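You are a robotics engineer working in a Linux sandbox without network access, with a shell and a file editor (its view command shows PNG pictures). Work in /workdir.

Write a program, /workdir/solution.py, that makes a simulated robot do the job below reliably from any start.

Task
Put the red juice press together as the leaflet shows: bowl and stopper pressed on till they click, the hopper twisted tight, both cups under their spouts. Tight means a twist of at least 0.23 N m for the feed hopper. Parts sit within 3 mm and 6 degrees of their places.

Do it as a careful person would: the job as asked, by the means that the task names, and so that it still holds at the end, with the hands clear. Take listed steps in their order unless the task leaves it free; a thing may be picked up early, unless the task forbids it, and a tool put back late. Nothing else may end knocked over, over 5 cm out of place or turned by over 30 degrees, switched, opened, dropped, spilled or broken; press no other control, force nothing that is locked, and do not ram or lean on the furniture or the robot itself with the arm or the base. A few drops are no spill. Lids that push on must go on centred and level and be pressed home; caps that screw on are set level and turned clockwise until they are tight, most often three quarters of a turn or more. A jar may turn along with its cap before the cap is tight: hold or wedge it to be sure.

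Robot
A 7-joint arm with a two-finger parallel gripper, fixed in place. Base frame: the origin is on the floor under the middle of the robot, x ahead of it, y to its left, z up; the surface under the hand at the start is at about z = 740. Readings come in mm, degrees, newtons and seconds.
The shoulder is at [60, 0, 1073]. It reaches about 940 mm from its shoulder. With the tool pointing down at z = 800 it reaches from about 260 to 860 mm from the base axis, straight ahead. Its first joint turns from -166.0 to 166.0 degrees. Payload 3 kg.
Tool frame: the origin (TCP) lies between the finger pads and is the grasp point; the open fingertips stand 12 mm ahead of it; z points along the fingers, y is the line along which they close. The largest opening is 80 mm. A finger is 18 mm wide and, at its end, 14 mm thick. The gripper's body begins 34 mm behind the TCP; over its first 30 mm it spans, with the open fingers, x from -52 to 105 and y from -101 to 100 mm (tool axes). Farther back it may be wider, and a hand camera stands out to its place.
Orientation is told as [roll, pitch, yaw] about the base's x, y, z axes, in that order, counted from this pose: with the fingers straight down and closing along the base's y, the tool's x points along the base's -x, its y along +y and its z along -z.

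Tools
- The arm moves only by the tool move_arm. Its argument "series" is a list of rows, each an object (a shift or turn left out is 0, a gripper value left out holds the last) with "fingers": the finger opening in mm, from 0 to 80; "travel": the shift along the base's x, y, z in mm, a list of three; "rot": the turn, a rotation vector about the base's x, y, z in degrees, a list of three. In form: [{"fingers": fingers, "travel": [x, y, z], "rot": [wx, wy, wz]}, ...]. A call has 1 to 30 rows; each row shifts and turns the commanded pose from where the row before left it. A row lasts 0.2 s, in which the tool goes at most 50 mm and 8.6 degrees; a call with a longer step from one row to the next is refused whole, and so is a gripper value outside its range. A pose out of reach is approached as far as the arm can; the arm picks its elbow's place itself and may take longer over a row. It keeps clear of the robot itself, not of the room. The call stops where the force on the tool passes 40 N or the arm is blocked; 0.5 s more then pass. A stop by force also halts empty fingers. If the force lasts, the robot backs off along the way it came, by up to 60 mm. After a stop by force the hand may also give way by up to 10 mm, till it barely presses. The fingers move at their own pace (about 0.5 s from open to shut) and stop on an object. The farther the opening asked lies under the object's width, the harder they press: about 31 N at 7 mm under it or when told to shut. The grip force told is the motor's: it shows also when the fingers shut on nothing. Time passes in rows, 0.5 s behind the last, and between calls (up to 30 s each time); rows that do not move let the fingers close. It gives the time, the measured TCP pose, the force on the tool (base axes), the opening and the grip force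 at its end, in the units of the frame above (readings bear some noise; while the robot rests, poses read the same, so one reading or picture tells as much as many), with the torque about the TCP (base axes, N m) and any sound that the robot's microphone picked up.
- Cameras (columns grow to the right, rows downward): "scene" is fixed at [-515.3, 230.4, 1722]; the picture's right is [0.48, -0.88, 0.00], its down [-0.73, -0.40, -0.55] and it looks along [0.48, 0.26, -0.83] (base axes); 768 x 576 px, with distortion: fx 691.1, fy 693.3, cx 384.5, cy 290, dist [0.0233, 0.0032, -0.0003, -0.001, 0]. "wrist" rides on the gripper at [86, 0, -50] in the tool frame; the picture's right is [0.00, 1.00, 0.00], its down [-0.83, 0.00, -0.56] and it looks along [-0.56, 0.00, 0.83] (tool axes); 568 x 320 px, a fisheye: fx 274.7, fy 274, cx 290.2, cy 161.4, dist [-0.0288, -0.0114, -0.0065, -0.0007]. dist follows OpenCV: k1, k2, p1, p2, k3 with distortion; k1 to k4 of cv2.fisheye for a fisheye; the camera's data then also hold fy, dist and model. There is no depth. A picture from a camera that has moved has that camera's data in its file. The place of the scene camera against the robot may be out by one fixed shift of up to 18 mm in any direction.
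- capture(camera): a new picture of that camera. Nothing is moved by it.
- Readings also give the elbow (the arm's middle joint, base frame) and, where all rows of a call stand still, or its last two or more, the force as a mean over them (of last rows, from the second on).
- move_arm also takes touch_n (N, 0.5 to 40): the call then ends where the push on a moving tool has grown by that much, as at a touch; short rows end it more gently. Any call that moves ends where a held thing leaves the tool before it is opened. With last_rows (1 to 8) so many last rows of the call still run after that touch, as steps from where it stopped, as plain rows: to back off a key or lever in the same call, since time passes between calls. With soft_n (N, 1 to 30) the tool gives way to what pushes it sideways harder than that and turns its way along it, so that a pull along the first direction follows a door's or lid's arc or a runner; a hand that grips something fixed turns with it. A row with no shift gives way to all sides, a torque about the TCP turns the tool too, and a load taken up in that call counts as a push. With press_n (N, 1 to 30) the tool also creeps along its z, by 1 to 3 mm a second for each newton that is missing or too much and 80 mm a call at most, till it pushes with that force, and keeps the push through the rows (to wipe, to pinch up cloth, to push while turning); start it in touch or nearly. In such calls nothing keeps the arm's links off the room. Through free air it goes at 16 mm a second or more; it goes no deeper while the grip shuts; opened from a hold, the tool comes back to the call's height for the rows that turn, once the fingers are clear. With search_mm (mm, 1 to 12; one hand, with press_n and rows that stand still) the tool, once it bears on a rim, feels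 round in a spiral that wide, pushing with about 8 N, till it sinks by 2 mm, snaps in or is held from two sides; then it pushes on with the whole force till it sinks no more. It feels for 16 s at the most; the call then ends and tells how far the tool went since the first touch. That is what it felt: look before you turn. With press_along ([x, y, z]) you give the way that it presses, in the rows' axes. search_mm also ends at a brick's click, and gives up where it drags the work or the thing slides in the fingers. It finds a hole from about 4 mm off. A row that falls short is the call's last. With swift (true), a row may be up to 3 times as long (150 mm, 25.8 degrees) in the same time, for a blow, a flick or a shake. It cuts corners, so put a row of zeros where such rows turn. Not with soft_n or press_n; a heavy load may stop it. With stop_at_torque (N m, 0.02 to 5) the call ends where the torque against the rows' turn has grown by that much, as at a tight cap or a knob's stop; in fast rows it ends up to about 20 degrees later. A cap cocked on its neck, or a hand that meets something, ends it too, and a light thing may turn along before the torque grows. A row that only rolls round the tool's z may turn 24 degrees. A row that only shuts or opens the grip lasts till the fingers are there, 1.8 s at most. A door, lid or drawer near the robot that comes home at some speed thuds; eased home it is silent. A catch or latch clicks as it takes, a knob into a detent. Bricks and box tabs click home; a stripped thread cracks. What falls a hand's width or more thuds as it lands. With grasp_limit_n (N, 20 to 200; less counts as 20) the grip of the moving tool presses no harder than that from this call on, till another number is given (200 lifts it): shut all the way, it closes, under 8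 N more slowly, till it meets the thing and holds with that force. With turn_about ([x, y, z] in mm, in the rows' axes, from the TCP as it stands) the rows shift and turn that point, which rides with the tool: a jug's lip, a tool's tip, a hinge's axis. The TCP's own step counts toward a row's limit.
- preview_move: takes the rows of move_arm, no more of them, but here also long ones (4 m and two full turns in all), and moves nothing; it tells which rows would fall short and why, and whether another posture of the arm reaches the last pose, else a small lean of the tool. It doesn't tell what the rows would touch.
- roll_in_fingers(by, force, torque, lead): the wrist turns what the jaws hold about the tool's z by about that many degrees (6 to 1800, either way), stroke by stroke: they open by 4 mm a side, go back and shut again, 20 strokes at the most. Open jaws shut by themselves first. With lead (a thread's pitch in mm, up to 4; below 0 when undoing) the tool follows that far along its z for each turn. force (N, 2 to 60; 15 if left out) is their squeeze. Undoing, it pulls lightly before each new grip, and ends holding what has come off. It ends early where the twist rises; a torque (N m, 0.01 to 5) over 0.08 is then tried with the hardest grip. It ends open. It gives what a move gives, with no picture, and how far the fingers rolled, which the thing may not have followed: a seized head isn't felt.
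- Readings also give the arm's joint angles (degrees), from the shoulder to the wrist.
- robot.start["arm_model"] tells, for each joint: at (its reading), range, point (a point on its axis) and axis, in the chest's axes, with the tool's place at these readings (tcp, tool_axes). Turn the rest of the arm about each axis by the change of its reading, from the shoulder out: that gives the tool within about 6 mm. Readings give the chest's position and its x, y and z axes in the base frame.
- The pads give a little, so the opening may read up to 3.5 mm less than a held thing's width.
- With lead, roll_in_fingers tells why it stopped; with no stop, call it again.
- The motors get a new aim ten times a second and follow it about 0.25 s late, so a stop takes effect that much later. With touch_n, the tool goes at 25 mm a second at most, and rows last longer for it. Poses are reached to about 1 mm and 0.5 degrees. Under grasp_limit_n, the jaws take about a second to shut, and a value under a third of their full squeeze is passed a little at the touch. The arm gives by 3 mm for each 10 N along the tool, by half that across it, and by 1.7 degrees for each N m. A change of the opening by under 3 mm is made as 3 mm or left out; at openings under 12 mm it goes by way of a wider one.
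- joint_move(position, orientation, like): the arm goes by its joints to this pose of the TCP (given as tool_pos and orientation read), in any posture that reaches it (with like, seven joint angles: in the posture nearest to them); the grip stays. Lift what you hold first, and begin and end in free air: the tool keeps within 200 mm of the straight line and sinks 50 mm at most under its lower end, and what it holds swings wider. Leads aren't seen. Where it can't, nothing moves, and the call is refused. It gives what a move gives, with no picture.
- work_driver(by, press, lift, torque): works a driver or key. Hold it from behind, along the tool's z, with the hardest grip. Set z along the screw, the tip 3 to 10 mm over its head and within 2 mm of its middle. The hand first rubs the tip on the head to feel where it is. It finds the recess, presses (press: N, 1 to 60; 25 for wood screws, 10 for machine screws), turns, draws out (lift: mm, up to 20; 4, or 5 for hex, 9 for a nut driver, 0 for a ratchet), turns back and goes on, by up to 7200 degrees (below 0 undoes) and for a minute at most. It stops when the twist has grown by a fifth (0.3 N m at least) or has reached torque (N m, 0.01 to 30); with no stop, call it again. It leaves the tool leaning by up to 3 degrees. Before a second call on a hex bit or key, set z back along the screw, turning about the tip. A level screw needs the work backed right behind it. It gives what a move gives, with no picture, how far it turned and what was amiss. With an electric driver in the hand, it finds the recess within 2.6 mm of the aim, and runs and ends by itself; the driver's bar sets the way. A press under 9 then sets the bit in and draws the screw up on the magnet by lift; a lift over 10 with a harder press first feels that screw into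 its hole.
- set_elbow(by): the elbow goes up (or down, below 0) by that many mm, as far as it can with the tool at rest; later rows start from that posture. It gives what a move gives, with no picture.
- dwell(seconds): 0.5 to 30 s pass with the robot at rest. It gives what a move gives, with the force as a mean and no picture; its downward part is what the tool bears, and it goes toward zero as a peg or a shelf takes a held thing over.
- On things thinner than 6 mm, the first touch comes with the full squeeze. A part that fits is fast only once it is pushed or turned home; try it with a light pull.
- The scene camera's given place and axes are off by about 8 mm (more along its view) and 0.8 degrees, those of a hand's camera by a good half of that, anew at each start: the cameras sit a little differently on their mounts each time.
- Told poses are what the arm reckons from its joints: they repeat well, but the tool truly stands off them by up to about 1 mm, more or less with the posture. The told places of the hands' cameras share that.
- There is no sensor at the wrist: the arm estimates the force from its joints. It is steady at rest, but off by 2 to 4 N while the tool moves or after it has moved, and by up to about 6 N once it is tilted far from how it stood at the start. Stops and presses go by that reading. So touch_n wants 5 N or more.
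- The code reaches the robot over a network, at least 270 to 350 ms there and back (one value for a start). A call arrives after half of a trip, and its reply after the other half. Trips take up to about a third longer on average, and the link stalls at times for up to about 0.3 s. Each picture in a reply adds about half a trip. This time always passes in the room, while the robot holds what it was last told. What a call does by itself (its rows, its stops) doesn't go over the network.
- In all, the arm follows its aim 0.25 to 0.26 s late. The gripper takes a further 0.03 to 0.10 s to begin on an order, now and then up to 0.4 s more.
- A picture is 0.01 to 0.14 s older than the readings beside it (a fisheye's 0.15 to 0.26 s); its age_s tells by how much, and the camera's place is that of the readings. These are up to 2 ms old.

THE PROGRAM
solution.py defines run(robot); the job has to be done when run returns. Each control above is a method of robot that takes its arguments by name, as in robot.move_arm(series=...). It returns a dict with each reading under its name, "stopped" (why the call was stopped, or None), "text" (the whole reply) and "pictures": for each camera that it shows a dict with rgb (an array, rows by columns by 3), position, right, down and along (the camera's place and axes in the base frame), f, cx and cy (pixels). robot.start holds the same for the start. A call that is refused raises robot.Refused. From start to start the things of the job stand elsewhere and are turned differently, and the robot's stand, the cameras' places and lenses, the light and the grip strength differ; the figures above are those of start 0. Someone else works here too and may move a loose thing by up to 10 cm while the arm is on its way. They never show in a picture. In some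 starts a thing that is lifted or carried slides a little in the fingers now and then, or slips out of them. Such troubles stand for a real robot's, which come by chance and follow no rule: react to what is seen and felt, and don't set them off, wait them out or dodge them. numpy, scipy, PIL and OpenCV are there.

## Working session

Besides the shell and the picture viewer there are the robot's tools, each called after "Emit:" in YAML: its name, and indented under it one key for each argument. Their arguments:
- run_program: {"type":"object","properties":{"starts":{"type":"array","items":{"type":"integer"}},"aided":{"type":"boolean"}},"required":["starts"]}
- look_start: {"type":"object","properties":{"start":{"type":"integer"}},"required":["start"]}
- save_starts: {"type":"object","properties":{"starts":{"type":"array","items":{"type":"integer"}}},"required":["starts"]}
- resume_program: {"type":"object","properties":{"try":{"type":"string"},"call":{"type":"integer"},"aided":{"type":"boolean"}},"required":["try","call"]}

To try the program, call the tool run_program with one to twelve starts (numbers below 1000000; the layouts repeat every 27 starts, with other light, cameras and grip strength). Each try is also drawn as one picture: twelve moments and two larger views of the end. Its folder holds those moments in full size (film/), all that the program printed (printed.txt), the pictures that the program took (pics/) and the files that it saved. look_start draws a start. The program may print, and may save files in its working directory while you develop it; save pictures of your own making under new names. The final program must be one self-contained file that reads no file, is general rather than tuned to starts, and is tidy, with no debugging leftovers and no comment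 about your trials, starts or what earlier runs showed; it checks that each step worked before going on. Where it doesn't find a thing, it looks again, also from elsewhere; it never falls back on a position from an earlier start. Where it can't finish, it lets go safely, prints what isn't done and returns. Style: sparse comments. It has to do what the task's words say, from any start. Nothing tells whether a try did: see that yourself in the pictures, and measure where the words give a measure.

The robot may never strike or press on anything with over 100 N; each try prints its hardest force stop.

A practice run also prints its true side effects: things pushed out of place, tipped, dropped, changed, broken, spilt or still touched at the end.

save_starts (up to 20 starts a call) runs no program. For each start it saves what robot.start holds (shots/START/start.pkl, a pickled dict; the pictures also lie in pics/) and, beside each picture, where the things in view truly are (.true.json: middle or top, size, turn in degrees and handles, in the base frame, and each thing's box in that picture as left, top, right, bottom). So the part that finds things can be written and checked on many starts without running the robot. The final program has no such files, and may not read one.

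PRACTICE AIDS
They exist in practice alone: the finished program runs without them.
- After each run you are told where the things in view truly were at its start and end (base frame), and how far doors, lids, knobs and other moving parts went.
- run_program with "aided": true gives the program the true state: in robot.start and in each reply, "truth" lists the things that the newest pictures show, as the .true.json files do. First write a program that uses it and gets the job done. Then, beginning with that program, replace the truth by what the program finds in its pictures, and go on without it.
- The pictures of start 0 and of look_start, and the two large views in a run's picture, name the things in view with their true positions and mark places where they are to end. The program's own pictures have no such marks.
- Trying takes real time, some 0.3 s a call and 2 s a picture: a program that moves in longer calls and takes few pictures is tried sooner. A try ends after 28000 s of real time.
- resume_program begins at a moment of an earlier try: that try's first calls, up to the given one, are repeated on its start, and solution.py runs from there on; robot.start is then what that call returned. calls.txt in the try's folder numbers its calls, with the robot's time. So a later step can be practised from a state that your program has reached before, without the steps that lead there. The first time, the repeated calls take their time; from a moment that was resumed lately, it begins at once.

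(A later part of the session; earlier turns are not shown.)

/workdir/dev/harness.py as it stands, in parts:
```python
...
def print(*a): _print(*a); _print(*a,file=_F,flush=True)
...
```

```bash
cd /workdir && sed -n 1605,1734p solution.py
```

```text
                self.twists += 1
                if self.twists == 1:
                    self.arm.twist(-78, self.arm.aim[:3, 3], 10, 0.5)
                self.bench.hopper.is_fast = self.creep_tight(max(0.36 - 0.02 * self.twists, 0.28))

    # ------------------------------------------------------------ the steps

    def draw_motor_near(self):
        """Drags the motor by its shaft till all its seats are in reach."""
        arm, bench, motor = self.arm, self.bench, self.bench.motor
        place = motor.pose[:3, 3]
        shifts = (polar(-length, arm.bearing(place) + side) for length in range(40, 161, 20) for side in (0, -25, 25))
        shift = next((by for by in shifts if bench.clearance(carry(motor.pose, MOTOR.skin)[None] + by, motor)[0] > 10
                      and bench.seats_in_reach(shifted(motor.pose, by - 20 * unit(by)))), None)
        if shift is None:
            raise Trouble('there is no room to draw it nearer')
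        tool = self.best_tool([pose(place + UP * 116, tool_axes(arm.bearing(place), lean)) for lean in (0, 10, 20)], 35, motor)
        arm.fingers(35)
        self.travel(backed(tool, 40), [tool, shifted(tool, shift)])
        if not arm.touch(tool[:3, 3], 5):
            arm.fingers(0)
            if arm.reply['opening'] > 8:
                arm.move(shifted(tool, shift), speed=2)
                bench.shift_motor(shifted(motor.pose, (arm.tool - tool)[:3, 3] * [1, 1, 0]))
            arm.fingers(35)
        arm.move(backed(arm.aim, 50), speed=12)
        motor.pose, _ = self.search_motor(self.look_at(motor.middle, 3, 260), motor.pose[:3, 3], 24)
        self.check_motor(4)

    def take(self, part, plan, views):
        grip, grasp, goal = plan
        part.failed_grasps.append(part.pose @ grasp)
        self.pick(part, grip, grasp, views)
        part.failed_grasps.clear()
        return goal

    def put_aside(self, part, views):
        plan = self.bench.plan_aside(part) or self.bench.plan_anyhow(part)
        if plan is None:
            part.failed_grasps.clear()
            raise Trouble('the hand cannot take it where it is')
        if not part.is_keyed and part.pose[2, 2] > 0.99 and apart(plan[2][:3, 3], part.pose[:3, 3]) < 20:
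            raise Trouble('the hand has no room at its seat')
        self.set_down(self.take(part, plan, views))

    def fit_part(self, part):
        """A part that cannot go straight to its seat is put down in a better way first."""
        if part.shape is STOPPER and not self.bench.is_on_press(part):
            self.measure_bowl()
        views = self.locate(part)
        if part.seated:
            return
        plan = self.bench.plan(part, self.bench.seat_goals(part), part.entry + 40, 50 if self.bench.is_overhung(part) else 35)
        if plan is None:
            return self.put_aside(part, views)
        self.insert(part, self.take(part, plan, views))
        self.examine(part)

    def empty_hand(self):
        arm, bench, part = self.arm, self.bench, self.held
        if arm.held_width is None:
            place = (arm.tool @ self.in_hand)[:3, 3]
            part.pose = bench.seat(part) if apart(place[:2], bench.seat(part)[:2, 3]) < 70 else None
            part.lost_at, self.held = place, None
            # What falls near a cup may knock it out of its ring, so that is looked at again.
            for cup in bench.cups:
                cup.seated &= apart(place[:2], bench.seat(cup)[:2, 3]) > 160
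            arm.fingers(self.grip.loose)
            arm.note(self.robot.dwell(seconds=2))
            return
        for tilt in (0, *part.rests):
            goals = np.array([goal for goal, _ in bench.rest_goals(part, tilt)]).reshape(-1, 4, 4) @ part.spin_for(inverse(self.in_hand))
            costs = bench.judge_places(part, self.grip, goals @ inverse(self.in_hand), 60)
            if np.isfinite(costs).any():
                self.set_down(goals[costs.argmin()])
                self.check_motor()
                return
        raise Trouble('there is no place to put it down')

    def is_done(self, part):
        return part.seated and (self.bowl_is_fast if part.shape is BOWL else part.is_fast)

    def next_step(self):
        """What to do next, and to which part. A catch that opens under the inner parts is closed again by way of the hopper."""
        bench = self.bench
        if self.held:
            return self.held, self.empty_hand
        if bench.hopper.seated and not self.bowl_is_fast:
            return bench.bowl, self.secure_bowl
        if not any(part.seated for part in bench.parts) and not bench.seats_in_reach(bench.motor.pose):
            return bench.motor, self.draw_motor_near
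        for part in bench.parts:
            if not part.seated:
                return part, lambda: self.fit_part(part)
            if part is bench.hopper and not part.is_fast:
                return part, self.tighten
        return None, None

    def assemble(self):
        self.survey()
        tries = Counter()
        while True:
            part, step = self.next_step()
            if part is None or tries[part] > (20 if self.held else 16) or part.misses > 8:
                return
            tries[part] += 1
            try:
                step()
            except (Trouble, self.robot.Refused) as trouble:
                print(f'{part.name}: {trouble}')

    def withdraw(self):
        """Leaves the hand empty and clear of everything."""
        arm = self.arm
        arm.held_width = None
        if self.held:
            self.lower(pose(UP * TABLE), least=0)
            self.let_go()
        arm.move(shifted(arm.aim, UP * max(1160 - arm.aim[2, 3], 0)), speed=15)


def run(robot):
    job = Job(robot)
    for stage in (job.assemble, job.withdraw):
        try:
            stage()
        except (Trouble, robot.Refused) as trouble:
            print(trouble)
    left = [part.name for part in job.bench.parts if not job.is_done(part)]
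    print('Not done: ' + ', '.join(left) if left else 'The juice press is assembled.')
```

```bash
cd /workdir && cp dev/peek.py solution.py && cat solution.py
```

```text
def run(robot):
    r=robot.capture(camera='wrist')
    for t in r['truth']:
        print(t['name'],t['centre'],t['yaw'],t['tilt'])
```

Emit:
resume_program:
  try: "109_start373"
  call: 317
  aided: true

```text
start 373: the program ran to its end; ended at 543 s after 1 calls; force stops 0; side effects: none; picture: runs/110_start373/film.png
truly, at the start (base frame, mm): juicer motor middle [349.0, 521.0, 804.0], turned -130.0 degrees; juice cup middle [38.0, 598.0, 784.0], turned -132.0 degrees; pulp cup middle [422.0, 292.0, 784.0], turned 178.0 degrees; wiper cage middle [52.0, 726.0, 782.0], turned -47.0 degrees; strainer basket middle [587.0, 162.0, 785.0], turned 78.0 degrees; auger middle [482.0, 352.0, 784.0], turned -49.0 degrees; pusher middle [545.0, 406.0, 788.0], turned 52.0 degrees; juicing bowl middle [200.0, 813.0, 789.0], turned -158.0 degrees; feed hopper middle [736.0, 335.0, 783.0], turned 93.0 degrees; spout stopper middle [-33.0, 805.0, 751.0], turned -178.0 degrees
truly, at the end (base frame, mm): juicer motor middle [349.0, 521.0, 804.0], turned -130.0 degrees; juice cup middle [351.0, 609.0, 788.0], turned -95.0 degrees; pulp cup middle [263.0, 504.0, 788.0], turned -43.0 degrees; wiper cage middle [370.0, 505.0, 877.0], turned -102.0 degrees; strainer basket middle [371.0, 506.0, 880.0], turned -32.0 degrees; auger middle [369.0, 504.0, 887.0], turned -8.0 degrees; pusher middle [545.0, 406.0, 788.0], turned 52.0 degrees; juicing bowl middle [361.0, 511.0, 879.0], turned -130.0 degrees; feed hopper middle [736.0, 335.0, 783.0], turned 93.0 degrees; spout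 stopper middle [-33.0, 805.0, 751.0], turned -178.0 degrees; white draining board middle [546.0, 309.0, 744.0], turned -49.0 degrees; teal draining board middle [140.0, 712.0, 744.0], turned -47.0 degrees
juicer motor [349.0, 521.0, 804.0] -130.0 0
juice cup [351.0, 609.0, 788.0] -95.0 0
pulp cup [263.0, 504.0, 788.0] -43.0 0
wiper cage [370.0, 505.0, 877.0] -102.0 0
strainer basket [371.0, 506.0, 880.0] -32.0 0
auger [369.0, 504.0, 887.0] -8.0 0
pusher [545.0, 406.0, 788.0] 52.0 0
juicing bowl [361.0, 511.0, 879.0] -130.0 0
feed hopper [736.0, 335.0, 783.0] 93.0 6
spout stopper [-33.0, 805.0, 751.0] -178.0 0
white draining board [546.0, 309.0, 744.0] -49.0 0
teal draining board [140.0, 712.0, 744.0] -47.0 0
```

Emit:
resume_program:
  try: "109_start380"
  call: 505
  aided: true

```text
start 380: the program ran to its end; ended at 857 s after 1 calls; force stops 0; side effects: none; picture: runs/111_start380/film.png
truly, at the start (base frame, mm): juicer motor middle [493.0, 636.0, 804.0], turned -139.0 degrees; juice cup middle [164.0, 614.0, 784.0], turned 137.0 degrees; pulp cup middle [499.0, 315.0, 784.0], turned -92.0 degrees; wiper cage middle [89.0, 819.0, 781.0], turned -61.0 degrees; strainer basket middle [716.0, 164.0, 782.0], turned -130.0 degrees; auger middle [602.0, 514.0, 776.0], turned 128.0 degrees; pusher middle [698.0, 460.0, 788.0], turned -52.0 degrees; juicing bowl middle [324.0, 808.0, 789.0], turned -44.0 degrees; feed hopper middle [791.0, 321.0, 785.0], turned -119.0 degrees; spout stopper middle [240.0, 735.0, 759.0], turned 73.0 degrees
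truly, at the end (base frame, mm): juicer motor middle [421.0, 589.0, 804.0], turned -158.0 degrees; juice cup middle [464.0, 665.0, 788.0], turned 63.0 degrees; pulp cup middle [337.0, 615.0, 788.0], turned 40.0 degrees; wiper cage middle [430.0, 565.0, 877.0], turned 39.0 degrees; strainer basket middle [430.0, 564.0, 880.0], turned 154.0 degrees; auger middle [431.0, 564.0, 887.0], turned -145.0 degrees; pusher middle [698.0, 460.0, 788.0], turned -52.0 degrees; juicing bowl middle [426.0, 575.0, 879.0], turned -158.0 degrees; feed hopper middle [792.0, 321.0, 785.0], turned -119.0 degrees; spout stopper middle [217.0, 752.0, 759.0], turned 70.0 degrees; teal draining board middle [219.0, 774.0, 744.0], turned -49.0 degrees; juicer leaflet middle [559.0, 921.0, 873.0], turned -43.0 degrees
juicer motor [421.0, 589.0, 804.0] -158.0 0
juice cup [464.0, 665.0, 788.0] 63.0 0
pulp cup [337.0, 615.0, 788.0] 40.0 0
wiper cage [430.0, 565.0, 877.0] 39.0 0
strainer basket [430.0, 564.0, 880.0] 154.0 0
auger [431.0, 564.0, 887.0] -145.0 0
pusher [698.0, 460.0, 788.0] -52.0 0
juicing bowl [426.0, 575.0, 879.0] -158.0 0
feed hopper [792.0, 321.0, 785.0] -119.0 0
spout stopper [217.0, 752.0, 759.0] 70.0 0
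teal draining board [219.0, 774.0, 744.0] -49.0 0
juicer leaflet [559.0, 921.0, 873.0] -43.0 0
```

```bash
cd /workdir && cp dev/final_v6.py solution.py && cmp solution.py dev/final_v6.py && cmp solution.py runs/109_start380/solution.py && python3 -c "import ast;ast.parse(open('solution.py').read());print('restored, identical to the file that was tried')"
```

```text
restored, identical to the file that was tried
```

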